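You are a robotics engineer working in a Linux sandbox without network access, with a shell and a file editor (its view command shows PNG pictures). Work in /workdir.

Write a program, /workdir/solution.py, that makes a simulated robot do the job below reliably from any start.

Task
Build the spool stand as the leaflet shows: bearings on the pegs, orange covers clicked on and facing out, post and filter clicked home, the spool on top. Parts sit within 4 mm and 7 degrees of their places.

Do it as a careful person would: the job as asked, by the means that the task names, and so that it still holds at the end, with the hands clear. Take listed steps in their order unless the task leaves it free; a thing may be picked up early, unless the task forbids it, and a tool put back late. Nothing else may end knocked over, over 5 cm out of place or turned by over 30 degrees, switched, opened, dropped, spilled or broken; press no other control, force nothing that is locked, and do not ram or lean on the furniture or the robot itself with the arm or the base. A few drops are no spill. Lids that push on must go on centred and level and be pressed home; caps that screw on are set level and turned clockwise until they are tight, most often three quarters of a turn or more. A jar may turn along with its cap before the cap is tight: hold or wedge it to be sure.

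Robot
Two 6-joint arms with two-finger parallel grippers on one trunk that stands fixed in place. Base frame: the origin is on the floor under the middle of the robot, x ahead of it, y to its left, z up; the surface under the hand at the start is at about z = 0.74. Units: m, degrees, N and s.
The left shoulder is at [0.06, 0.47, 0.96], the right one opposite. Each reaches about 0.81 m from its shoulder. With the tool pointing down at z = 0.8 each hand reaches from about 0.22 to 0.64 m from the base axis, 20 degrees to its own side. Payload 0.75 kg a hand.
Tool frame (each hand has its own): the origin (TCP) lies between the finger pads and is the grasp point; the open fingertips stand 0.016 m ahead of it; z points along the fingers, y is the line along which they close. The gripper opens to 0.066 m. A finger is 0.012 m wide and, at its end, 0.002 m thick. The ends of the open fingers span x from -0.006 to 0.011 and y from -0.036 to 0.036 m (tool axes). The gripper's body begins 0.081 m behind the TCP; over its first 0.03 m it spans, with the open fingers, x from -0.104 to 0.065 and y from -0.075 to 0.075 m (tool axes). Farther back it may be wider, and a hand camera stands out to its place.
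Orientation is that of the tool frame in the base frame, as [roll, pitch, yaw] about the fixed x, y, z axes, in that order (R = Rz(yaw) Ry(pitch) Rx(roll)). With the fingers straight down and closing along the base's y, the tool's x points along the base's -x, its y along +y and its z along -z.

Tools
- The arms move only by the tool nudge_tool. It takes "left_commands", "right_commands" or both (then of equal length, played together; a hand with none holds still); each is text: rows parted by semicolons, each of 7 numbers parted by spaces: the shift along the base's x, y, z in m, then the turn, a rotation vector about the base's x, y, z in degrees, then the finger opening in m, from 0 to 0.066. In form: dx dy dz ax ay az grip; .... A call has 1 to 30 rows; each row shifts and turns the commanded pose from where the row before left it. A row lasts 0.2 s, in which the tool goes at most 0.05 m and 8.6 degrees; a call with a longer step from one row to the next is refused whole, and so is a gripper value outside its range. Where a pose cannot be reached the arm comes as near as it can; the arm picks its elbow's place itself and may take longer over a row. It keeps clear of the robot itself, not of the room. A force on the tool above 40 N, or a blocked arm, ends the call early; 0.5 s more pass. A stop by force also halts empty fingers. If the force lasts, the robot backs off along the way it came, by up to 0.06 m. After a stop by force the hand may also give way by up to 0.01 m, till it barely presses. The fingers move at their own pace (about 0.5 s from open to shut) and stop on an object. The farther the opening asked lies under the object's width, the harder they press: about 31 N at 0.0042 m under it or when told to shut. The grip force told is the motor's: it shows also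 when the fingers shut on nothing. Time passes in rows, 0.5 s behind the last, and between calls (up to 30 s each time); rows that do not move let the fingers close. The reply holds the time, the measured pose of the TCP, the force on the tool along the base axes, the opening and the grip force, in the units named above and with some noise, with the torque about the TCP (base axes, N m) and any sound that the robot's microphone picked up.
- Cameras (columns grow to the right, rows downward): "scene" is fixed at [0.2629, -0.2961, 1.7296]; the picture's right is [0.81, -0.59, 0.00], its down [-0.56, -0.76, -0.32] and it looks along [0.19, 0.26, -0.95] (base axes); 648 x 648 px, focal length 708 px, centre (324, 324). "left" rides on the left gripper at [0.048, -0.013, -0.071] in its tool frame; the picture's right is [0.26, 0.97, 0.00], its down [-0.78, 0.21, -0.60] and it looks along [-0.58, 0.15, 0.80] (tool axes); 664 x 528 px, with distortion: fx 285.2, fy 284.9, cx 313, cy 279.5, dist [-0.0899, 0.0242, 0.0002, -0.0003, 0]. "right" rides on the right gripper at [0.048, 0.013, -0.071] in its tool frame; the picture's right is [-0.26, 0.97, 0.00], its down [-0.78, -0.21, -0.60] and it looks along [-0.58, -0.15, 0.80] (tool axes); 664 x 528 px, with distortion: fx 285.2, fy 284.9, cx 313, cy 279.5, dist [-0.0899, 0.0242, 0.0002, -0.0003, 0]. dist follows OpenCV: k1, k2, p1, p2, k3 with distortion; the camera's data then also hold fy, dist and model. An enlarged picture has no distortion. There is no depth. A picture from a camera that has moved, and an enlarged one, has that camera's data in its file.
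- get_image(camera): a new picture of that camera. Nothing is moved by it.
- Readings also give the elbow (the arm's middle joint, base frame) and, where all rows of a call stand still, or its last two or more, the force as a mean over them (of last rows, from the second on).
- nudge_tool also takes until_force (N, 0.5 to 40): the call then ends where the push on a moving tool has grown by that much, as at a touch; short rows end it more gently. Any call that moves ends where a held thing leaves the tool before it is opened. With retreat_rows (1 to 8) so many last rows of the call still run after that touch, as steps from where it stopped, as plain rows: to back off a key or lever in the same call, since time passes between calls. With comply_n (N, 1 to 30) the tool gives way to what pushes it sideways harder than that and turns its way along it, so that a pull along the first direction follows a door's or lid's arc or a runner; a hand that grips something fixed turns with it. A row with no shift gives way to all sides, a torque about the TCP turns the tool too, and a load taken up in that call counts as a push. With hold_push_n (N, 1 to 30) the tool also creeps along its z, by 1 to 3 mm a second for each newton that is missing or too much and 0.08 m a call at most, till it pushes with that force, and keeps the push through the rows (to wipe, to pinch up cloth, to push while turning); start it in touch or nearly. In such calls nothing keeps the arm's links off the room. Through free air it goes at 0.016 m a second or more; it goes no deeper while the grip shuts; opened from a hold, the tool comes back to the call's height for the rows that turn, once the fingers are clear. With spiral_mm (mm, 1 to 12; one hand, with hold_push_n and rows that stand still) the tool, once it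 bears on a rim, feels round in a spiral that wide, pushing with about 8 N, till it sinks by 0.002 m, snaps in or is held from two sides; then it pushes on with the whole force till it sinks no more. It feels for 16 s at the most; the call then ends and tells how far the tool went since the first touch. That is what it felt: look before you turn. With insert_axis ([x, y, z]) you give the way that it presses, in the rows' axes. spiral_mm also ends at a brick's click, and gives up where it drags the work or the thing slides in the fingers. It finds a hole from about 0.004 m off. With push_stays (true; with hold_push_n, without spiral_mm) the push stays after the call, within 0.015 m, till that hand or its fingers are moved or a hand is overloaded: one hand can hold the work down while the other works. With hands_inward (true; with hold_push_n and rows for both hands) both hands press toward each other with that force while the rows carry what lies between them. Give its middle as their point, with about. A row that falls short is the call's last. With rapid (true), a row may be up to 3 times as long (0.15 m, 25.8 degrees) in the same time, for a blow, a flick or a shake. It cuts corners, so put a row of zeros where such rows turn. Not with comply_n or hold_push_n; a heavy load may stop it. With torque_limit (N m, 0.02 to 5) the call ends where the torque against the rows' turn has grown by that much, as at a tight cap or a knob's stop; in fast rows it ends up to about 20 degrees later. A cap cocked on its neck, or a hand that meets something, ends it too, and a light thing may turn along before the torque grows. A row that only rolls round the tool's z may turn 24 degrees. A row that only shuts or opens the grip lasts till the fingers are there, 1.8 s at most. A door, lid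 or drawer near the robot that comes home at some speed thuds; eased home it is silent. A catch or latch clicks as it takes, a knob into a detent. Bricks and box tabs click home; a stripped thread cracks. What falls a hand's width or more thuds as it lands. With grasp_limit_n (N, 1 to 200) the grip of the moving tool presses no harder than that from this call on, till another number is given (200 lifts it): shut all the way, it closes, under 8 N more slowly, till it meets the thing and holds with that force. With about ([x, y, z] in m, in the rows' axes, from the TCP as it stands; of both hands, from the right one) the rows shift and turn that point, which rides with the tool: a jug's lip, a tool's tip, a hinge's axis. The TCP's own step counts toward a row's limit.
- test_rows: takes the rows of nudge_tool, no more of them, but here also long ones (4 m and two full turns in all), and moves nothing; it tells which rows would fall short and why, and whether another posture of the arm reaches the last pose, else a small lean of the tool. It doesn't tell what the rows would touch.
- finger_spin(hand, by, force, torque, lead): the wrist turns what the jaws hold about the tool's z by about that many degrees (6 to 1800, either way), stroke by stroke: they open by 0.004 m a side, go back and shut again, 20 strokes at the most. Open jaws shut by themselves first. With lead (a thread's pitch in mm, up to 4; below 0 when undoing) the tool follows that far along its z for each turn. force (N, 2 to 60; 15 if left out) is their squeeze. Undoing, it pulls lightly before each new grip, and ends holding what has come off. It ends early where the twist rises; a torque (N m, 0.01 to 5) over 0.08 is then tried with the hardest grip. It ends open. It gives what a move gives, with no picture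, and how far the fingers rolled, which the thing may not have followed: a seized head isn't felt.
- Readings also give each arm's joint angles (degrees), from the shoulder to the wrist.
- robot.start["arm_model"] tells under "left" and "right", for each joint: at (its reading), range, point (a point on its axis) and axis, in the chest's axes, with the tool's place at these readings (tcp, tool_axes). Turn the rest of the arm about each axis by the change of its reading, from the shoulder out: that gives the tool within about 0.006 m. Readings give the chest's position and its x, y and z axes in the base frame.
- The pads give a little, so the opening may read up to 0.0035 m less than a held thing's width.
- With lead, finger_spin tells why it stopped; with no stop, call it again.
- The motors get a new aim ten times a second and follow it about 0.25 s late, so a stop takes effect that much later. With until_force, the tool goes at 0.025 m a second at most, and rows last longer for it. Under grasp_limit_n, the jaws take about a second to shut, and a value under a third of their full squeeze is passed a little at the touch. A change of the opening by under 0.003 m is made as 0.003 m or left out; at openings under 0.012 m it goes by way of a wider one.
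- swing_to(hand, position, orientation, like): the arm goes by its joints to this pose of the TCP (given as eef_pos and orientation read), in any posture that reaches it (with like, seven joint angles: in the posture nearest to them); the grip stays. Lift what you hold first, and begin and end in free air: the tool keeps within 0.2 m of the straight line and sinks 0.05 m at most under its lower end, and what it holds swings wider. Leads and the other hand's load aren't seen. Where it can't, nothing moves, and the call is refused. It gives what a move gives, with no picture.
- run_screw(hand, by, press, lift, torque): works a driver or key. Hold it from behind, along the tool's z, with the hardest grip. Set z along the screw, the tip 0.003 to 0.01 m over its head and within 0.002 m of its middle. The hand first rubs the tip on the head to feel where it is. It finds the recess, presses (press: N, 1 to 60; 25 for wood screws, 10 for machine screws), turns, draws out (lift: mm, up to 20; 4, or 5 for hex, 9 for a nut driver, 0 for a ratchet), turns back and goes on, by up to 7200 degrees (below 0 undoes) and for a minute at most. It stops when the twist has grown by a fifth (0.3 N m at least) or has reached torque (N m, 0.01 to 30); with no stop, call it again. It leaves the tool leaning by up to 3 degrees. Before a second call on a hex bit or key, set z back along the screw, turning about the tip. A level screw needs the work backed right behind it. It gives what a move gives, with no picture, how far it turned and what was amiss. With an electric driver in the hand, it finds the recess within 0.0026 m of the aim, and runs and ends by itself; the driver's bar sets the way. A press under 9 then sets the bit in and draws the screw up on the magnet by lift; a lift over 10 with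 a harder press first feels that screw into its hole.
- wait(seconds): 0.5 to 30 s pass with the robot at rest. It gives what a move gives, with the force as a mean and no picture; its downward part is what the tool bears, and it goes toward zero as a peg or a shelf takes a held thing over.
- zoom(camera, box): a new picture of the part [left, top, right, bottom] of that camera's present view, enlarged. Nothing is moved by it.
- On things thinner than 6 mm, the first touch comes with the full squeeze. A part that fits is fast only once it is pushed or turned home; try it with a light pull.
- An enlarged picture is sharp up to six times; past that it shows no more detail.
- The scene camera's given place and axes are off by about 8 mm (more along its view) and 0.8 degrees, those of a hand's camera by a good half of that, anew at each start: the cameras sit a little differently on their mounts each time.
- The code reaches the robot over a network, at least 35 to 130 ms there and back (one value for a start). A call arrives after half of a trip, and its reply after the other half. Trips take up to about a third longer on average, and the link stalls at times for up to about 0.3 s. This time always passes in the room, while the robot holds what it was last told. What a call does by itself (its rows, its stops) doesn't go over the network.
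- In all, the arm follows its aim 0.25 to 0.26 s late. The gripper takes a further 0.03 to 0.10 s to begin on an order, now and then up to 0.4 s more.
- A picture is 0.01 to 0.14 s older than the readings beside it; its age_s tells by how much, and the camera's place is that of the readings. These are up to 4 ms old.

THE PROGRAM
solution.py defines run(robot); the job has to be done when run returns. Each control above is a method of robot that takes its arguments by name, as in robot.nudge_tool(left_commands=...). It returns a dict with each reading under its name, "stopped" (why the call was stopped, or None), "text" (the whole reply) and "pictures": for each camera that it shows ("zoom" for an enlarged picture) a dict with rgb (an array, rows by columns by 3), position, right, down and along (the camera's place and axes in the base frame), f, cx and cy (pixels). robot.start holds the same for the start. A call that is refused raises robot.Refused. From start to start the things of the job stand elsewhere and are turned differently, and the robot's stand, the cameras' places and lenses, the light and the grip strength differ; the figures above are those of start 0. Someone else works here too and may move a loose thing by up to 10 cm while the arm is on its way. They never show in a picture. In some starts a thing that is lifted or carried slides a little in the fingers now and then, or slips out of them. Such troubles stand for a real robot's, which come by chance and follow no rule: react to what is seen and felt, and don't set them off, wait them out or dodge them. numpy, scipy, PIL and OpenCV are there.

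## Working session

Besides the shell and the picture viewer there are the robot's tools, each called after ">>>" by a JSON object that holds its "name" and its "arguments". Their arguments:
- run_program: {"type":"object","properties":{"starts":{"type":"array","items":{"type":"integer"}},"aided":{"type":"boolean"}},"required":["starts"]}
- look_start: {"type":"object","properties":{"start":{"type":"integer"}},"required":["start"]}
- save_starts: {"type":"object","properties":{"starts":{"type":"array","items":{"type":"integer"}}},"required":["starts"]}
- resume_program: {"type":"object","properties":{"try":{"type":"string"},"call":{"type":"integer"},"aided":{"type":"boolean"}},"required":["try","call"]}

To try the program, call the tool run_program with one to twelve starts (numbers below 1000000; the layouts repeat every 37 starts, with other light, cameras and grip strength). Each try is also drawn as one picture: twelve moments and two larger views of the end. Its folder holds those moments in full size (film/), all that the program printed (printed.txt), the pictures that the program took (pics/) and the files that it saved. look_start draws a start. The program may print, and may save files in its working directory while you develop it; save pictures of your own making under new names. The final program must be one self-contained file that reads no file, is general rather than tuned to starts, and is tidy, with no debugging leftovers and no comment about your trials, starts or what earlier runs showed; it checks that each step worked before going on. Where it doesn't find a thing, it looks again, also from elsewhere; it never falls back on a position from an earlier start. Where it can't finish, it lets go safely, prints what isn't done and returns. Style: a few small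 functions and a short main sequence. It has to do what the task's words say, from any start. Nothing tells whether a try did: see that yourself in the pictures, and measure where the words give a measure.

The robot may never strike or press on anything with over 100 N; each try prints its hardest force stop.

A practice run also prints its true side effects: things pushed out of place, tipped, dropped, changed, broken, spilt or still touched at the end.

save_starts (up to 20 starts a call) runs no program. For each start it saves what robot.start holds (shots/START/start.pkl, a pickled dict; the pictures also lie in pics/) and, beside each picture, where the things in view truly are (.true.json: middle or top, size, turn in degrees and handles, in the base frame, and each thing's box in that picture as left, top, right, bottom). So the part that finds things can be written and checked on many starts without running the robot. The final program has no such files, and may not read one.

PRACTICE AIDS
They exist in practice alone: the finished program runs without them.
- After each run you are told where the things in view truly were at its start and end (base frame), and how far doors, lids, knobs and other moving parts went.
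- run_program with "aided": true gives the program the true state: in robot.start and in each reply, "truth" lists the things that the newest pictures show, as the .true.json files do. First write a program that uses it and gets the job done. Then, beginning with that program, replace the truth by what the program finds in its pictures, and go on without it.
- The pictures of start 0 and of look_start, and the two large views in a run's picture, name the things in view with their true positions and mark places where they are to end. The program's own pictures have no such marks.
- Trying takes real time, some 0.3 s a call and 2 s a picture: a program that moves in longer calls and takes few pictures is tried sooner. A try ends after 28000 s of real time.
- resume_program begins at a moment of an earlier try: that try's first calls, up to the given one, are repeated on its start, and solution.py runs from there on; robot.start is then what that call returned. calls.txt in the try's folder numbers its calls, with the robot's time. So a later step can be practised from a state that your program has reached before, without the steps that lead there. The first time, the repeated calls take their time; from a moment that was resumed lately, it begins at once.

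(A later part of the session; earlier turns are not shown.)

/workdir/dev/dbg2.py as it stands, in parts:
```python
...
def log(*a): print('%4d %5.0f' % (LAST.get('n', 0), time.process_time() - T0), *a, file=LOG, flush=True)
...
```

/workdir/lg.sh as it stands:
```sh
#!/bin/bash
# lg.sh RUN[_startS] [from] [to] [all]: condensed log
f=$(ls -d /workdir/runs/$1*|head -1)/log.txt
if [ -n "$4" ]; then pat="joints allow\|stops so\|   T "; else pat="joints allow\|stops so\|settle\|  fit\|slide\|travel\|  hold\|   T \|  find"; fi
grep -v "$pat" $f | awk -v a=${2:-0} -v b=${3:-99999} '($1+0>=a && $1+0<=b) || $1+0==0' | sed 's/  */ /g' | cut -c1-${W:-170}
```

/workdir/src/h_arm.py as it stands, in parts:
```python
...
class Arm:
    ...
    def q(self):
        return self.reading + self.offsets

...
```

View /workdir/v/b.png

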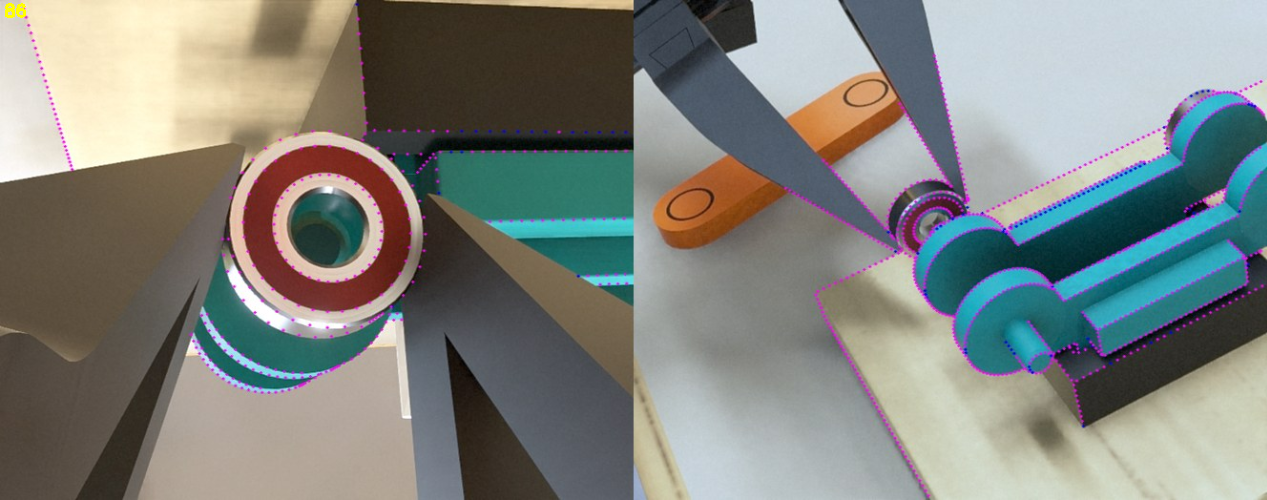

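View /workdir/v/a.png

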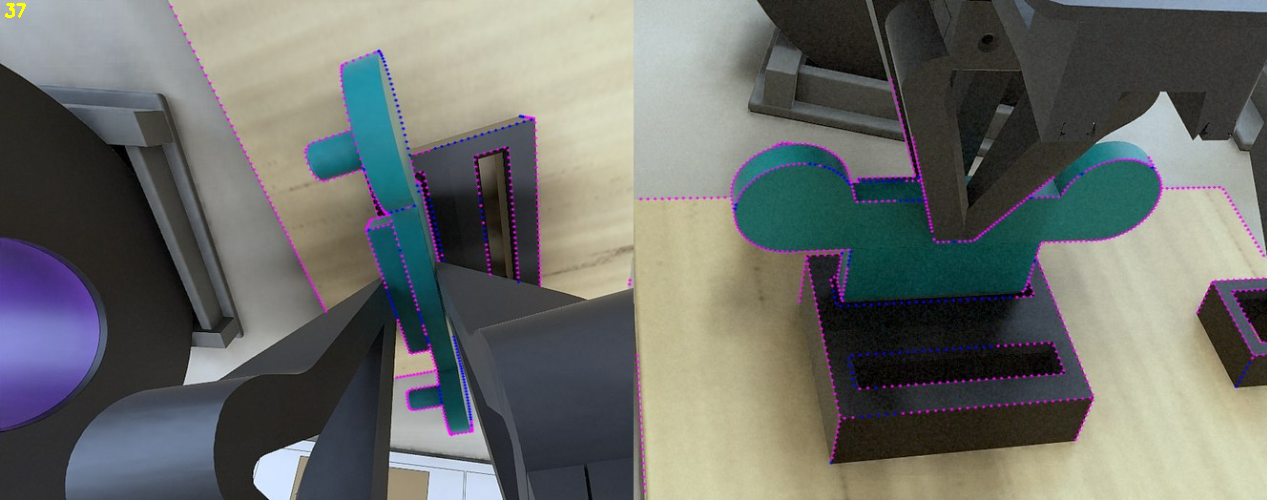

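```bash
cd /workdir && cat > v/mv.py <<'EOF'
import sys,glob,numpy as np
np.set_printoptions(suppress=True,precision=2,linewidth=220,floatmode='fixed')
d=glob.glob('/workdir/runs/%s'%sys.argv[1])[0]; M=np.loadtxt(d+'/moves.txt'); calls=[l.split() for l in open(d+'/calls.txt')]
side=int(sys.argv[2]); q=np.array(eval(sys.argv[3])); n=int(sys.argv[4]); skip=int(sys.argv[5]) if len(sys.argv)>5 else 0
k=[i for i,m in enumerate(M) if m[0]==side and abs(m[14:20]-q).max()<4]
for i in range(k[0]+skip,k[0]+skip+n):
    m=M[i]
    if m[0]==side: print(i,'q',m[14:20].round(1),'aim-q',m[8:14]-m[14:20],'dq',m[14:20]-m[2:8],'F',m[20:].round())
EOF
python3 v/mv.py 043_start18 -1 "[61.5,56,56,37,21,-60.5]" 45
```

```text
210 q [ 62.00  56.10  56.10  37.40  21.60 -60.20] aim-q [ 0.05 -0.48 -1.52 -0.98  0.12  1.68] dq [ 13.12   7.58 -17.26  93.94 -20.19  27.68] F [-8.00 12.00  6.00]
212 q [ 62.00  61.50  51.90  31.70  22.10 -54.30] aim-q [ 0.26 -1.52 -0.11  0.22 -0.04 -0.24] dq [ 0.05  5.38 -4.08 -5.75  0.43  5.98] F [-9.00 15.00  4.00]
213 q [ 62.10  61.90  51.80  33.80  22.00 -56.20] aim-q [ 0.14 -1.41 -0.00  0.18 -0.32 -0.19] dq [ 0.09  0.41 -0.07  2.08 -0.09 -1.90] F [-5.00  9.00  4.00]
214 q [ 62.00  62.00  50.80  34.60  21.80 -56.70] aim-q [ 0.03 -1.91  0.44  0.93 -0.75 -0.73] dq [-0.03  0.05 -1.06  0.77 -0.20 -0.53] F [-2.00  3.00  2.00]
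215 q [ 62.00  62.00  50.60  31.20  23.30 -54.00] aim-q [ 0.01 -1.92 -0.49  0.55  0.21 -0.73] dq [-0.01  0.06 -0.13 -3.40  1.46  2.70] F [ 2.00 -2.00 -3.00]
216 q [ 62.00  61.90  50.90  32.10  23.20 -54.60] aim-q [-0.01 -1.76 -0.84 -0.07  0.50  0.34] dq [ 0.01 -0.10  0.23  0.90 -0.14 -0.64] F [ 1.00 -2.00 -2.00]
217 q [ 62.10  61.90  51.20  33.90  22.70 -56.40] aim-q [-0.02 -1.87 -0.90 -0.96  0.48  1.20] dq [ 0.02  0.01  0.28  1.85 -0.51 -1.80] F [ 5.00 -8.00 -3.00]
218 q [ 62.00  61.90  51.10  33.10  22.80 -56.10] aim-q [ 0.01 -1.84 -0.59  0.54 -0.14 -0.38] dq [-0.01 -0.02 -0.03 -0.88  0.10  0.38] F [-2.00  3.00 -0.00]
219 q [ 62.00  61.90  51.10  33.50  23.00 -55.80] aim-q [ 0.02 -1.89 -0.61  0.49 -0.24 -0.57] dq [-0.02  0.03 -0.01  0.47  0.20  0.26] F [-2.00  0.00 -2.00]
220 q [ 62.00  61.90  51.50  34.80  22.20 -56.60] aim-q [-0.01 -1.81 -0.98 -0.38  0.09  0.13] dq [ 0.01 -0.05  0.36  1.23 -0.73 -0.85] F [ 10.00 -14.00  -4.00]
221 q [ 62.00  61.90  51.60  35.20  22.20 -57.40] aim-q [ 0.03 -1.90 -0.69  0.21 -0.44 -0.12] dq [-0.03  0.04  0.07  0.48 -0.03 -0.75] F [-2.00  1.00 -1.00]
222 q [ 62.00  61.90  51.90  36.50  21.50 -58.50] aim-q [-0.02 -1.84 -0.99 -0.34  0.07  0.28] dq [ 0.02 -0.03  0.37  1.28 -0.71 -1.13] F [ 3.00 -6.00 -3.00]
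223 q [ 62.00  61.90  51.90  36.50  21.30 -58.90] aim-q [-0.01 -1.88 -0.57  0.97 -0.43 -0.59] dq [ 0.01  0.02 -0.05 -0.03 -0.20 -0.40] F [ 4.00 -7.00 -3.00]
224 q [ 62.00  61.90  51.90  37.20  21.20 -59.40] aim-q [-0.01 -1.88 -0.67 -0.02  0.08 -0.14] dq [ 0.01  0.01  0.05  0.75 -0.11 -0.43] F [ 2.00 -4.00 -3.00]
225 q [ 62.00  61.90  51.90  37.60  21.20 -60.00] aim-q [ 0.02 -1.88 -0.58 -0.23 -0.49  0.26] dq [-0.02  0.02 -0.04  0.31  0.05 -0.61] F [-1.00  1.00 -1.00]
226 q [ 62.10  61.90  51.90  37.10  21.10 -59.20] aim-q [-0.02 -1.84 -0.63  0.57 -0.30 -0.74] dq [ 0.02 -0.02  0.01 -0.50 -0.14  0.74] F [ 2.00 -2.00 -3.00]
227 q [ 62.00  62.00  51.90  37.60  21.00 -59.80] aim-q [ 0.04 -1.91 -0.63 -0.44  0.00  0.27] dq [-0.04  0.04  0.01  0.52 -0.04 -0.62] F [  8.00 -13.00  -4.00]
228 q [ 62.10  62.00  52.10  37.20  20.90 -59.40] aim-q [-0.04 -1.86 -0.79  0.73  0.14 -0.85] dq [ 0.04 -0.01  0.16 -0.35 -0.18  0.48] F [ 3.00 -2.00 -3.00]
229 q [ 62.00  61.90  52.20  38.40  20.20 -60.40] aim-q [ 0.02 -1.82 -0.73 -0.03  0.08 -0.11] dq [-0.02 -0.05  0.11  1.14 -0.62 -1.00] F [ 4.00 -6.00 -3.00]
230 q [ 62.00  61.90  52.20  38.10  20.30 -60.40] aim-q [-0.01 -1.90 -0.62  0.34  0.35 -0.56] dq [ 0.01  0.03  0.00 -0.26  0.06 -0.00] F [ 6.00 -9.00 -4.00]
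231 q [ 62.00  61.90  52.50  39.30  20.30 -61.60] aim-q [ 0.02 -1.87 -0.90  0.43 -0.44 -0.13] dq [-0.02  0.00  0.27  1.17 -0.02 -1.20] F [ 3.00 -4.00 -3.00]
232 q [ 62.00  61.90  52.80  40.70  19.60 -62.70] aim-q [-0.00 -1.85 -0.98  0.46 -0.24 -0.36] dq [ 0.00 -0.02  0.36  1.40 -0.69 -1.12] F [ 10.00 -14.00  -6.00]
233 q [ 62.00  61.90  53.20  42.90  19.30 -65.10] aim-q [ 0.00 -1.86 -1.03 -1.17 -0.16  1.22] dq [-0.00 -0.01  0.40  2.27 -0.34 -2.43] F [  7.00 -10.00  -6.00]
234 q [ 62.00  62.00  53.20  43.40  18.60 -65.50] aim-q [ 0.00 -1.94 -0.58  0.41 -0.26 -0.56] dq [ 0.00  0.07 -0.05  0.47 -0.63 -0.34] F [-0.00  1.00 -2.00]
235 q [ 62.00  62.00  53.40  44.40  18.40 -66.70] aim-q [-0.01 -1.85 -0.85 -0.20  0.21  0.27] dq [ 0.01 -0.02  0.23  0.95 -0.25 -1.22] F [  8.00 -11.00  -6.00]
236 q [ 62.00  61.90  53.70  44.70  17.80 -67.30] aim-q [-0.01 -1.83 -0.96  0.58  0.11 -0.19] dq [ 0.01 -0.04  0.33  0.34 -0.60 -0.63] F [  7.00 -12.00  -7.00]
237 q [ 62.00  61.30  54.50  43.60  18.30 -66.60] aim-q [ 0.02 -2.43 -1.38 -0.82  0.42  0.76] dq [-0.02 -0.63  0.76 -1.13  0.52  0.76] F [  8.00 -14.00 -11.00]
238 q [ 62.00  61.30  55.20  45.60  17.80 -68.20] aim-q [ 0.00 -1.89 -1.29 -0.66 -0.16  0.89] dq [-0.00  0.02  0.67  2.05 -0.51 -1.64] F [  8.00 -12.00  -6.00]
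239 q [ 62.40  62.20  49.30  26.40  25.20 -49.10] aim-q [ 0.16 -0.78 -1.44  0.57  0.03 -0.32] dq [  0.44   0.83  -5.85 -19.22   7.44  19.09] F [-9.00 18.00  4.00]
240 q [ 62.50  62.20  49.10  26.30  25.50 -48.90] aim-q [-0.03 -1.95 -0.40 -0.22 -0.31  0.23] dq [ 0.03  0.09 -0.21 -0.16  0.27  0.23] F [ 2.00 -5.00 -2.00]
241 q [ 62.40  62.30  49.20  26.50  25.10 -49.00] aim-q [ 0.03 -1.93 -0.70 -0.73 -0.07  0.67] dq [-0.03  0.06  0.09  0.23 -0.36 -0.14] F [  7.00 -13.00  -2.00]
242 q [ 62.40  62.30  49.20  26.40  25.10 -48.80] aim-q [ 0.01 -1.87 -0.60  0.19 -0.43 -0.25] dq [-0.01  0.01 -0.01 -0.12 -0.00  0.25] F [-6.00 11.00  0.00]
243 q [ 62.50  62.30  49.10  26.20  25.20 -48.40] aim-q [-0.01 -1.88 -0.57  0.53 -0.49 -0.37] dq [ 0.01  0.01 -0.05 -0.16  0.06  0.37] F [-5.00  6.00  1.00]
244 q [ 62.50  62.30  49.20  26.20  25.10 -48.50] aim-q [-0.00 -1.83 -0.68 -0.52  0.06  0.14] dq [ 0.00 -0.03  0.06 -0.00 -0.10 -0.14] F [ 2.00 -6.00 -2.00]
245 q [ 62.50  62.30  49.30  25.00  25.10 -47.30] aim-q [-0.00 -1.82 -0.71  0.69 -0.09 -0.91] dq [ 0.00 -0.04  0.09 -1.21  0.05  1.26] F [-1.00  1.00  0.00]
246 q [ 62.40  62.30  49.30  25.00  25.10 -47.30] aim-q [ 0.02 -1.87 -0.61  0.86 -0.04 -0.76] dq [-0.02  0.01 -0.01  0.04  0.00 -0.05] F [ 3.00 -5.00 -1.00]
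247 q [ 62.50  62.20  49.30  25.40  25.10 -47.40] aim-q [-0.02 -1.84 -0.66  0.69  0.02 -0.85] dq [ 0.02 -0.03  0.05  0.37 -0.06 -0.07] F [-2.00  5.00 -0.00]
248 q [ 62.50  62.30  49.10  26.20  25.20 -48.60] aim-q [-0.02 -1.91 -0.40 -0.28 -0.15  0.44] dq [ 0.02  0.05 -0.21  0.82  0.11 -1.20] F [-4.00  6.00  2.00]
249 q [ 62.50  62.20  49.00  26.10  25.40 -48.60] aim-q [ 0.01 -1.82 -0.50 -0.65 -0.25  0.59] dq [-0.01 -0.04 -0.11 -0.17  0.21  0.01] F [-7.00 12.00  0.00]
250 q [ 62.40  62.30  48.90  25.00  25.90 -48.00] aim-q [ 0.03 -1.89 -0.54 -0.03 -0.15  0.28] dq [-0.03  0.03 -0.07 -1.04  0.51  0.61] F [-2.00  2.00 -1.00]
251 q [ 62.40  62.20  49.00  25.50  25.90 -48.20] aim-q [ 0.03 -1.83 -0.70 -0.37 -0.07  0.69] dq [-0.03 -0.03  0.09  0.44  0.04 -0.26] F [  6.00 -10.00  -2.00]
252 q [ 62.40  62.30  48.90  25.00  25.90 -47.30] aim-q [-0.02 -1.88 -0.48  0.53 -0.45 -0.62] dq [ 0.02  0.02 -0.13 -0.46 -0.03  0.96] F [0.00 3.00 1.00]
253 q [ 62.40  62.30  48.90  25.10  25.90 -47.80] aim-q [ 0.03 -1.85 -0.64 -0.06 -0.07  0.26] dq [-0.03 -0.01  0.02  0.12  0.04 -0.51] F [-2.00  2.00 -0.00]
254 q [ 62.50  62.20  49.20  25.60  25.00 -48.10] aim-q [-0.07 -1.85 -0.88  0.06  0.53  0.35] dq [ 0.07 -0.02  0.26  0.49 -0.97 -0.35] F [ 5.00 -5.00 -1.00]
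```

```bash
cd /workdir && cat > v/t32.py <<'EOF'
import sys,glob,re,numpy as np
rows=[]
for d in sorted(sum([glob.glob('/workdir/runs/%s*'%r) for r in sys.argv[1:]],[])):
    kind=None; tr=[]; n=0; first=None
    for l in open(d+'/log.txt'):
        w=l.split()
        if 'route' in l[:20]: kind=w[3]; tr=[]; n=0; first=None; cost=w[4]; side=w[5] if len(w)>5 else None
        elif ' travel' in l and kind: tr.append(l)
        elif 'MISS' in l and kind:
            if first is None:
                name='right' if side=='1' else 'left'; c=[t for t in tr if name in t]
                if not c: continue
                first=c[-1]
            n+=1
        elif ('TROUBLE' in l or ' grip ' in l or ' bear ' in l) and first:
            p=np.array(first.split('[')[1].split(']')[0].split(),float); q=np.array(first.split('[')[3].split(']')[0].split(),float)
            rows.append((kind,np.hypot(p[0]-60,p[1]+470*int(side)),q[4],n,'TROUBLE' in l,d[-11:],w[0],side,q)); kind=first=None
for kind in ('frame','bearing','cover','post','filter','spool'):
    R=[r for r in rows if r[0]==kind]; print(kind,len(R))
    for a,b in ((0,450),(450,520),(520,580),(580,640),(640,900)):
        s=[r for r in R if a<=r[1]<b]
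        if s: print('  r<%d'%b,len(s),'mean %.1f'%np.mean([r[3] for r in s]),' '.join('%d%s%s'%(r[3],'T' if r[4] else '','(q%d)'%r[2] if r[2]<35 else '') for r in sorted(s,key=lambda r:-r[3])[:14]))
EOF
python3 v/t32.py 035 040 043
```

```text
frame 53
  r<450 13 mean 9.2 13 11 10 10 10 9 9 8 8 8 8 8 7
  r<520 21 mean 9.2 21 11 10 10 9 9 9 9 9 9 9 8 8 8
  r<580 16 mean 10.4 30T 14 11 9 9 9 9 9 9 9 8 8 8 8
  r<640 3 mean 7.7 8 8 7
bearing 107
  r<450 24 mean 6.4 24 7(q32) 7 7(q29) 6(q33) 6(q33) 6(q31) 6 6 6 6 6 5(q29) 5
  r<520 39 mean 6.2 16 15(q33) 11 7(q32) 7 7 7 6 6 6 6 6 6(q32) 6
  r<580 26 mean 8.1 30T(q32) 22 15 9 9 8 7 7 7 7 7 6 6 6
  r<640 12 mean 7.2 16 10 8 7 7 6 6 6 5 5 5 5
  r<900 6 mean 20.8 30T(q19) 30T(q13) 30T(q13) 22 7 6T
cover 52
  r<450 12 mean 13.1 30T 30T 28 10 10 9 9 7 7 6 6 5
  r<520 24 mean 11.8 30T 30T 30T 30T 12 12 12 11 9 8 8 8 8 8
  r<580 12 mean 9.2 22 13 10 10 9 9 7 7 7 6 6 5
  r<640 4 mean 8.8 11 9 8 7
post 17
  r<450 1 mean 7.0 7
  r<520 5 mean 8.8 13 10 7 7 7
  r<580 7 mean 10.3 16 15 11 9 8 7 6
  r<640 4 mean 13.0 17 15 14 6
filter 18
  r<450 2 mean 7.5 8 7
  r<520 3 mean 6.7 8 6 6
  r<580 9 mean 15.9 30T(q29) 30T(q29) 30T(q30) 16(q33) 9 8 7(q23) 7 6
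  r<640 4 mean 8.0 9 9 8 6
spool 15
  r<450 3 mean 8.3 15 5 5
  r<520 6 mean 7.7 16 10 6 5 5 4
  r<580 5 mean 9.0 17 10 8 5 5
  r<640 1 mean 11.0 11
```

```bash
cd /workdir && W=220 ./lg.sh 043_start19 700 790 all | grep -v "settle" | cut -c1-200; grep -A14 "747 .*TROUBLE" runs/043_start19/log.txt | grep "T frame cover"
```

```text
 700 253 slide right [400.1 -4.1 912.3] miss [ 0.6 0.2 0.4 0.2 -0.2 0. ] F [-6.3 -9.8 2.4]
 702 254 fit f163 cov 0.95
 703 254 slide right [407.3 9.7 896.6] miss [ 0.2 -0.4 -0.9 -0. -0.1 0.1] F [-7.8 -9.4 2.4]
 705 254 fit f164 cov 0.97 fin 0.91 fin 0.82
 712 254 grip right 0 7.8 F [-4.2 -4.2 0.2]
 713 254 grip left 40 39.8 F [ 5.8 -4.4 0.9]
 714 254 slide left [413.1 79.7 918.6] miss [-0.2 0.4 -1.2 0.1 0.1 -0.1] F [ 2.7 -1.9 -5.9]
 715 254 travel left [ 290. 400. 1040.] miss [-0.7 -0.6 -2.1 -0.1 0.2 0.1] q [ 18. -24. 118. -1. 83. 18.]
 716 254 fit f165 cov 0.91 cov[-1.3 0.1 0.1 -0.2 -0.9 -0.1]
 716 254 hold right at [-0.9 22.3 4.6] z [ 0.2 -1. 0. ] y [ 0. -0. -1.] w 9 tw 0
 716 254 route cover 1.0 1 at [-0.9 22.3 4.6] z [ 0.2 -1. 0. ] y [ 0. -0. -1.] w 9 tw 0 => None
 717 254 travel right [ 543.2 -188.3 856.4] miss [ 1.8 -0.8 0.5 -0.1 -0. -0.2] q [ 25. 44. 62. 14. 69. -68.]
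 718 255 fit f166 bas 0.91 fra 0.65 fra 0.88 bea 0.63 bea 0.72 cov 0.90 bea 0.55 bea 0.51 cov 0.95 fra[0.5 0.4 1.1 2. 0.2 0.4] fra[-0.2 -0.1 1.1 2.3 -0.1 0.4] R[ 0.5 -0. 1.6 -0.2 -0.1 0.1]
 719 255 travel left [533.6 26.2 974. ] miss [-0.2 -0.4 6.5 -0.2 -0.5 0.1] q [ 29. 42. 78. 107. 54. 52.]
 720 255 slide right [ 542. -188.2 810.7] miss [-1.6 1.5 1.1 0.1 -0.1 0.1] F [3.8 1.1 5. ]
 721 256 fit f167 bas 0.92 fra 0.69 fra 0.73 bea 0.67 bea 0.50 cov 0.81 bea 0.41 bea 0.53 fra[ 0. 0.7 1.5 2. -0.2 -0.1] fra[-0.2 0.3 0.9 2. 0. 0.1] L[-0.7 -3.8 -0. 0.3 -0.3 0.1]
 723 257 fit f168 bas 0.96 fra 0.67 fra 0.82 bea 0.55 bea 0.42 cov 0.89 bea 0.58 cov 0.96 bea 0.69 fin 0.83 fra[ 0.4 0.3 1.3 2.4 -0.1 -0.2] fra[-0.4 0.2 1. 2.6 -0. 0.1]
 723 257 MISS [ 1.8 -0. 9.3 -0.3 -0.2 1. ] tilt 92 93
 731 258 fit f169 bas 0.94 fra 0.69 fra 0.79 bea 0.63 bea 0.43 cov 0.90 bea 0.62 cov 0.95 bea 0.67 fin 0.71 fra[ 0.4 0.3 1.3 2.4 -0.1 0. ] fra[-0.3 0.4 1.1 2.4 -0.1 -0.2]
 731 258 MISS [0.1 0.2 5.9 0.1 0.1 0.8] tilt 93 92
 735 260 fit f170 bas 0.96 fra 0.70 fra 0.80 bea 0.71 cov 0.89 bea 0.62 cov 0.85 bea 0.41 bea 0.73 fin 0.80 fra[ 0.4 0.3 1.3 2.4 -0.1 -0. ] fra[-0.3 0.3 0.9 1.9 0. -0.1] cov[-0.1 -0.3 0.2 2.9 0.1 -0.6
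 735 260 MISS [ 0.4 -0.2 4.4 -2. -0.1 0.7] tilt 90 92
 739 261 fit f171 bas 0.97 fra 0.70 fra 0.77 bea 0.61 bea 0.47 cov 0.91 bea 0.61 cov 0.84 bea 0.73 fin 0.80 fra[ 0.3 0.4 1.3 2.4 -0.1 -0.1] fra[-0.5 0.7 1.3 2.5 -0. 0.6] cov[-0. -0.2 -0. 3.3 0. -0.7]
 739 261 MISS [-0.2 -0.1 2.3 -2.3 -0.3 0.2] tilt 90 93
 743 263 fit f172 bas 0.95 fra 0.72 fra 0.76 bea 0.61 bea 0.50 cov 0.90 bea 0.61 cov 0.87 bea 0.67 fin 0.85 bas[ 1.2 0.5 -0. -0. -0. -0.4] fra[ 0.4 0.3 1.3 2.4 -0.1 -0.1] fra[-0.8 1.1 1.4 2.6 -0. 0.8]
 743 263 MISS [ 0. -0. 2.1 -1.8 -0.1 0.2] tilt 91 93
 744 263 grip right 22 21.8 F [ 1.9 0.2 -3. ]
 745 263 slide right [ 532.9 -201.6 856.3] miss [-2.1 -0.2 -0.4 -0. 0.5 0.1] F [-1.1 0. -6.5]
 747 264 fit f173 bas 0.94 fra 0.68 fra 0.85 bea 0.67 bea 0.69 cov 0.94 bea 0.73 bea 0.77 cov 0.17 fin 0.67 fra[ 0.3 0.4 1.2 2.4 -0.1 0.1] fra[-0.2 0.3 1.3 2.1 -0. -0. ] cov[-0. 0. -0.2 1.2 -2.1 0.1]
 747 264 TROUBLE the cover is not where it should be < gauge < g
 748 264 grip left 66 65.8 F [-11.4 7.1 3.8]
 749 264 grip left 66 65.8 F [-11.5 7.4 3. ]
 750 264 slide left [529.7 71.1 982.7] miss [ 1.1 0.2 -3.9 0.3 0.2 -0.1] F [13. -7.6 -6.3]
 751 264 grip right 22 21.8 F [ 2.3 1.3 -6.4]
 752 264 grip right 22 21.8 F [ 1.8 0.5 -6.5]
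 753 264 slide right [ 534.9 -213.2 899.2] miss [-1.2 -1.2 -1.7 0. -0. -0. ] F [-0.4 0.5 -7.8]
 754 265 travel left [ 290. 400. 1040.] miss [-1.8 0.2 -2.5 -0.1 -0.2 0.4] q [ 18. -25. 119. -1. 83. 18.]
 755 265 travel right [ 290. -400. 1040.] miss [ 0.1 1.4 -0.4 0.2 0.1 0.2] q [ 18. -24. 118. -1. 83. 18.]
 756 265 travel left [ 330. 130. 1020.] miss [ 0.1 -1.5 -1.1 0.4 0.1 -0.5] q [53. 14. 80. -3. 85. 52.]
 758 265 travel left [280. 170. 980.] miss [ 0.2 1.3 1.2 -0.2 0. 0.6] q [49. 8. 96. 8. 83. 48.]
 760 265 travel left [420. 110. 980.] miss [ 0.8 -0.4 0.6 0.2 -0.1 -0.3] q [ 54. 19. 85. -28. 61. 64.]
 762 265 travel left [ 400. 320. 1060.] miss [-0.9 -0.6 -0.4 -0. 0.1 -0. ] q [ 32. -14. 110. -18. 59. 38.]
 764 265 travel left [ 310. 380. 1000.] miss [ 1.1 0.4 -1.1 -0. -0.3 -0. ] q [ 20. -18. 121. -1. 74. 21.]
 766 265 travel left [ 290. 400. 1040.] miss [-1.2 0.2 -0.1 0. 0.1 0. ] q [ 18. -24. 118. -1. 84. 18.]
 767 265 travel right [ 330. -130. 1020.] miss [ 0. -1. -1.6 -0.5 0.4 0.1] q [53. 14. 80. -2. 85. 53.]
 769 265 travel right [ 280. -170. 980.] miss [ 0.6 -0.1 1.7 0.4 -0.2 -0.5] q [49. 8. 96. 8. 82. 48.]
 771 265 travel right [ 420. -110. 980.] miss [-1.3 0.4 0.3 -0.2 0. 0. ] q [ 54. 19. 85. -28. 61. 65.]
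 773 265 travel right [ 400. -320. 1060.] miss [ 1.4 1.3 1.5 0.2 -0.1 -0.3] q [ 32. -14. 110. -18. 59. 38.]
 775 265 travel right [ 310. -380. 1000.] miss [ 0.1 -1.7 -1.3 0.2 -0.2 0.2] q [ 20. -18. 121. -1. 74. 20.]
 777 265 travel right [ 290. -400. 1040.] miss [-0.5 0.3 -0.8 -0.2 0.4 -0.1] q [ 18. -24. 118. -1. 84. 18.]
 777 283 offsets [-0.9 0. -0.3 -1. 1.4 -1.8] [ 0.3 -0.1 -0.2 -0.5 -2. 2.2]
 777 295 find base 1 0.42[ 505. -170. 760.] 0.35[ 498. -194. 758.] 0.31[ 514. -198. 758.] 0.28[ 675. -250. 759.] 0.25[ 664. -275. 758.] 0.23[ 672. -177. 759.]
 777 299 find spool 1 0.39[ 449. -329. 817.] 0.21[ 452. -357. 817.] 0.14[ 445. -307. 817.] 0.11[ 418. -324. 817.] 0.09[ 479. -361. 817.]
 777 302 find cover 1 0.30[ 554. -220. 760.] 0.15[ 222. -704. 744.] 0.15[ 548. -244. 760.]
 778 303 travel right [ 404. -344.9 1066.5] miss [-0.9 0.7 -2.6 -0.6 0.5 0.3] q [ 29. -16. 112. -19. 58. 35.]
 779 304 recognise cover [ 554. -220. 760.] -> 0.92 [ 545. -195. 769.] up [-0. 1. 0.] x [-0.1 1. ]
 779 304 fit f174 close cov 0.01
 779 305 find filter 1 0.53[ 397. -466. 751.]
 780 305 travel right [ 311.3 -385.6 998.7] miss [ 0.6 -0.5 4.7 0.5 -0.8 -0.3] q [ 20. -19. 121. -2. 74. 20.]
 781 307 recognise filter [ 397. -466. 751.] -> 0.85 [ 397. -466. 751.] up [-1. 0. 0.] x [-0. 0.]
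 781 307 fit f175 close fil 0.29
 781 314 find post in its holder 1 0.56[ 313. -199. 777.] 0.39[ 310. -214. 777.] 0.13[ 424. -143. 777.] 0.13[ 512. -676. 777.]
 782 314 travel right [ 311.3 -385.6 998.7] miss [ 0. -0.3 -4.3 -0.4 0.8 -0.3] q [ 20. -18. 121. -2. 74. 21.]
 783 315 recognise post in its holder [ 313. -199. 777.] -> 0.89 [ 313. -199. 777.] up [-0. -0. 1.] x [0.1 1. ]
 783 315 fit f176 close pos 0.54
 783 325 find spool 3 0.39[ 449. -329. 817.] 0.21[ 452. -357. 817.] 0.14[ 445. -307. 817.] 0.12[ 416. -333. 810.] 0.09[ 470. -386. 763.] 0.09[ 479. -361. 817.]
 783 325 SURVEY base[ 505. -170. 760.] choc[ 443. -325. 750.] leaf[ 711. -115. 872.] rack[526. 105. 746.] cove[ 545. -195. 769.] filt[ 397. -466. 751.] hold[ 313. -199. 749.] post[ 313. -199. 779.]
 783 327 DRAG [ 545.5 -195.4 768.9]
 783 327 TROUBLE there is no way to pick up a cover < choose < drag
 784 327 grip left 66 65.8 F [ 1.7 -1.5 -5.9]
 785 327 grip left 66 65.8 F [ 2. -0.6 -5.9]
 786 327 slide left [ 287.5 403.3 1084.9] miss [ 1.9 0.6 -3.9 0.3 0.7 0.3] F [-5.8 2.1 -6.5]
 787 327 grip right 66 65.8 F [ 0.4 -0.1 5. ]
 788 327 grip right 66 65.8 F [0.3 0.1 5. ]
 789 327 slide right [ 309. -384.2 1039.1] miss [-1.1 0.3 2.4 0.2 -0.4 -0.1] F [ 1.1 -0.3 -6.5]
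 790 327 travel left [ 290. 400. 1040.] miss [-0.1 -1.5 3.7 -0.1 -0.1 -0.2] q [ 18. -24. 117. -1. 84. 18.]
 747   264    T frame cover [ 529. -194.  769.] -87.0 90 [0.755, 0.783]
 747   264    T frame cover [ 461. -191.  788.] 88.0 93 [0.774, 0.803]
```

```bash
cd /workdir && wc -l src/*.py && cat src/a_geom.py src/c_parts.py
```

```text
   60 src/a_geom.py
  103 src/b_shapes.py
  115 src/c_parts.py
  265 src/d_vision.py
   49 src/e_kin.py
   93 src/f_survey.py
  241 src/g_plan.py
  165 src/h_arm.py
  150 src/i_cell.py
  331 src/j_skills.py
   70 src/k_main.py
 1642 total
import contextlib
import copy
import functools
import itertools

import cv2
import numpy as np
from scipy.optimize import least_squares
from scipy.spatial import ConvexHull
from scipy.spatial.transform import Rotation

# ---------------------------------------------------------------- geometry
# Lengths are in mm and angles in degrees; a pose is a 4 x 4 matrix.

X, Y, Z = np.eye(3)
SAME = np.eye(4)
TABLE = 740.0
norm, inv = np.linalg.norm, np.linalg.inv


def unit(v):
    return np.asarray(v, float) / (norm(v, axis=-1, keepdims=True) + 1e-12)


def pose(at=(0, 0, 0), axes=np.eye(3)):
    T = np.eye(4)
    T[:3, :3], T[:3, 3] = axes, at
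    return T


def turn(vector, about=(0, 0, 0)):
    R = cv2.Rodrigues(np.radians(np.asarray(vector, float)))[0]
    return pose(about - R @ np.asarray(about, float), R)


def facing(z, y, at=(0, 0, 0)):
    """The pose with this z axis and a y axis as near to the given one as can be."""
    z = unit(z)
    x = unit(np.cross(y, z))
    return pose(at, np.c_[x, np.cross(z, x), z])


def apply(T, points):
    return np.asarray(points, float) @ T[:3, :3].T + T[:3, 3]


def gap(A, B):
    """The shift and the rotation vector that take pose A to pose B."""
    R = Rotation.from_matrix(B[:3, :3] @ A[:3, :3].T)
    return np.r_[B[:3, 3] - A[:3, 3], R.as_rotvec(degrees=True)]


def moved(T, step):
    return pose(T[:3, 3] + step[:3], turn(step[3:])[:3, :3] @ T[:3, :3])


def angle(a, b):
    return np.degrees(np.arccos(np.clip(unit(a) @ unit(b), -1, 1)))


# ------------------------------------------------------------------- parts

def lying(rotation, height=0.0):
    return turn(rotation), height


FLAT = lying(0 * X)


class Kind(Shape):
    """A shape that can be looked for.

    clue: a colour, where that is on the part, and about how wide it shows.
    rests: each way in which it may lie, the usual one first, as a turn and a height over the table.
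    twins: turns that leave it the same.
    pinches: a point, an axis and a width at which fingers can hold it. depths: how far their tips go past that point.
    sure: the share of its outline that has to show from afar. yaws: the headings at which it is looked for.
    """

    def __init__(self, name, solids, marks=(), clue=None, rests=(FLAT,), twins=(SAME,), pinches=(), depths=(1, 3, 6),
                 sure=0.4, yaws=range(0, 360, 10), spacing=1.5):
        super().__init__(solids, marks, spacing)
        self.name, self.clue, self.sure, self.yaws = name, clue, sure, yaws
        self.twins, self.pinches, self.depths = twins, pinches, depths
        self.rests = [pose((TABLE + height - apply(T, self.corners)[:, 2].min()) * Z) @ T for T, height in rests]


def on_sheet(outline):
    return apply(pose([0, -96.5, 0]) @ turn(54.3 * X), outline)


def across(points):
    return points[:, [0, 2, 1]]


HALF_TURNS, HALF_ROUND = (SAME, turn(180 * Z)), range(0, 180, 10)
SHEET = turn(54.3 * X)[:3, 2]

BASE = Kind(
    'base',
    [('wood', box(70, (-119.8, 74.9), (3.5, 15))), ('black', box(26.5, 32, (15, 33.4))),
     ('black', box(14, (-107.3, -85.3), (15, 29.4)))],
    [('any', rectangle(5.1, 26.9, 33.4) + 13.25 * s * X, Z) for s in (-1, 1)]
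    + [('any', rectangle(9.75, 6.7, 29.4) - 96.3 * Y, Z)],
    clue=('black', (0, 0, 28), 62), rests=[lying(0 * X, 3.5)], spacing=2)
FRAME = Kind(
    'frame',
    [('teal', corners) for corners in [
        drum(14, (0, 7), -40), drum(14, (0, 7), 40), box(40, (-14, 1.9), (0, 7)), box(21.9, (-13.9, -4.2), (7, 15.3)),
        np.r_[box(25, (-32.2, -14), (0, 7)), box(23.65, (-34, -14), (1, 6))],
        *(np.r_[drum(3.8, (7, 19.4), x, 16), ring(3.15, 20.5, x, 16)] for x in (-40, 40))]],
    clue=('teal', (0, -10, 7), 56), rests=[FLAT, lying(155 * X), lying(-90 * X), lying(-129 * X)],
    pinches=[((0, -24, 5.5), X, 50), ((0, -16, 5.5), Y, 36), ((-39, 0, 5.5), Y, 28), ((39, 0, 5.5), Y, 28),
             ((0, -8, 7.6), Z, 15.3), ((0, -25, 3.5), Z, 7)])
COVER = Kind(
    'cover', [('orange', np.r_[drum(14, (0, 9), -40), drum(14, (0, 9), 40)])],
    [('any', ring(radius, 9, x), Z) for x in (-40, 40) for radius in (7.7, 8.7)],
    clue=('orange', (0, 0, 6), 56), rests=[FLAT, lying(180 * X), lying(90 * X)], twins=HALF_TURNS, yaws=HALF_ROUND,
    pinches=[((x, 0, 6), Y, 28) for x in (-35, 0, 35)] + [((0, y, 4.5), Z, 9) for y in (-9, 9)])
BEARING = Kind(
    'bearing', [('steel', drum(11, (-3.5, 3.5)))],
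    [(colour, ring(radius, 3.5 * s), s * Z) for s in (-1, 1) for colour, radius in (('red', 9.3), ('steel', 6))],
    clue=('red', (0, 0, 3.5), 12), rests=[FLAT, lying(90 * X)], yaws=range(0, 180, 20),
    twins=[turn(a * Z) @ flip for a in range(0, 360, 15) for flip in (SAME, turn(180 * X))],
    pinches=[((0, 0, z), X, 22) for z in (0, 2.5)], depths=(3, 5.5), sure=0.28)
POST = Kind(
    'post',
    [('white', box(11, 8, (14, 58))), ('white', box(8, 5, (0, 14))),
     ('white', np.r_[box(6, 3.25, (58, 67)), box(5.2, 2.45, (58, 68.5))])],
    clue=('grey', (0, 0, 36), 36), rests=[lying(90 * X), lying(90 * Y)], twins=HALF_TURNS,
    pinches=[((0, 0, z), axis, width) for z in (50, 25) for axis, width in ((X, 22), (Y, 16))])
FILTER = Kind(
    'filter', [('green', box(11.2, 10.2, (0, 17.6))), ('green', across(drum(11, (-12, 12))) + 23.6 * Z)],
    [('wood', across(ring(8.4, 12.5 * s)) + 23.6 * Z, s * Y) for s in (-1, 1)],
    clue=('green', (0, 0, 17), 30), rests=[lying(90 * Y), lying(82 * X), FLAT], twins=HALF_TURNS,
    pinches=[((0, 0, 9), X, 22.4), ((0, 0, 9), Y, 20.4), ((0, 0, 23.6), Y, 25), ((0, 0, 21), X, 22.4)])
SPOOL = Kind(
    'spool',
    [('black', drum(70, (19.65, 22.5), 0, 72)), ('black', drum(70, (-22.5, -19.65), 0, 72)),
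     ('purple', drum(58, (-19.65, 19.65), 0, 72))],
    [('any', ring(26, 22.5 * s), s * Z) for s in (-1, 1)],
    clue=('purple', (0, 0, 0), 60), rests=[lying(90 * X, 7), lying(90 * X), FLAT], twins=(SAME, turn(180 * Y)),
    pinches=[((0, 52, 0), Z, 45)], depths=[6], spacing=3)
RACK = Kind('rack', [('black', box(98, 18, (0, 5)))] + [('', drum(6, (5, 12), x, 8)) for x in (-78, -26, 26, 78)],
            clue=('black', (0, 0, 5), 78), yaws=HALF_ROUND, twins=HALF_TURNS, spacing=3)
HOLDER_SOLIDS = [('dull', box(25, 25, (0, 5))), ('dull', box(14, 11, (5, 19)))]
HOLDER = Kind('holder', HOLDER_SOLIDS)
HELD_POST = Kind('post in its holder', [*HOLDER_SOLIDS, ('white', box(11, 8, (19, 63.5))), ('white', box(6, 3.25, (63.5, 74)))],
                 clue=('grey', (0, 0, 15), 56), yaws=HALF_ROUND)
CHOCK = Kind('chock', [('', box(55, 36, (0, 20)))], spacing=4)
LEAFLET = Kind(
    'leaflet', [('pale', np.r_[on_sheet(box(210, (0, 326), [0])), box(210, [96.5], [0])])],
    [('black', on_sheet(rectangle((104, 171), (27, 67), 0)), SHEET), ('wood', on_sheet(rectangle((79, 174), (10, 84), 0)), SHEET),
     ('black', on_sheet(ring(23, 0) + [-19, 66, 0]), SHEET), ('black', on_sheet(ring(16, 0) + [-147, 59, 0]), SHEET)],
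    clue=('purple', on_sheet([-24, 68, 0]), 18), yaws=range(-130, -46, 4), spacing=8)

SHELVES = {BASE: 15, RACK: 12}
STAND = Body(Shape([('', box((-100, 172), 500, (700, 834)))], spacing=10), SAME)
NEIGHBOUR = Shape([('', box((200, 900), (0, 400), (700, 805)))], spacing=10)
WRIST = Shape([('', box((120, 330), 38, 38))], spacing=6)
PALM = Shape([('', corners) for corners in [
    box((-25, 35), 80, (-109, -75)), box((35, 70), 31, (-105, -65)), box((-117, -57), 32, (-140, -87)),
    box((-57, -20), 20, (-135, -76)), box(43, 40, (-240, -104))]], spacing=4)
PADS, EYE = pose([3.6, 0, 12]), np.array([48, 0, -71])


@functools.cache
def fingers(opening):
    sections = [box(x, np.add(y, opening / 2), [z]) for x, y, z in [
        ((-1.4, 8.6), (0, 2), 16), ((-14.1, 15.7), (3.5, 17.5), -20), ((-17, 17.3), (4.3, 21), -28),
        ((-27, 28), (6, 25.5), -48), (20, (6.5, 25.5), -72)]]
    pieces = [('black', sections[:2]), ('', sections[1:3]), ('', sections[2:])]
    return Shape([(colour, np.vstack(piece) * [1, s, 1]) for colour, piece in pieces for s in (-1, 1)])
```

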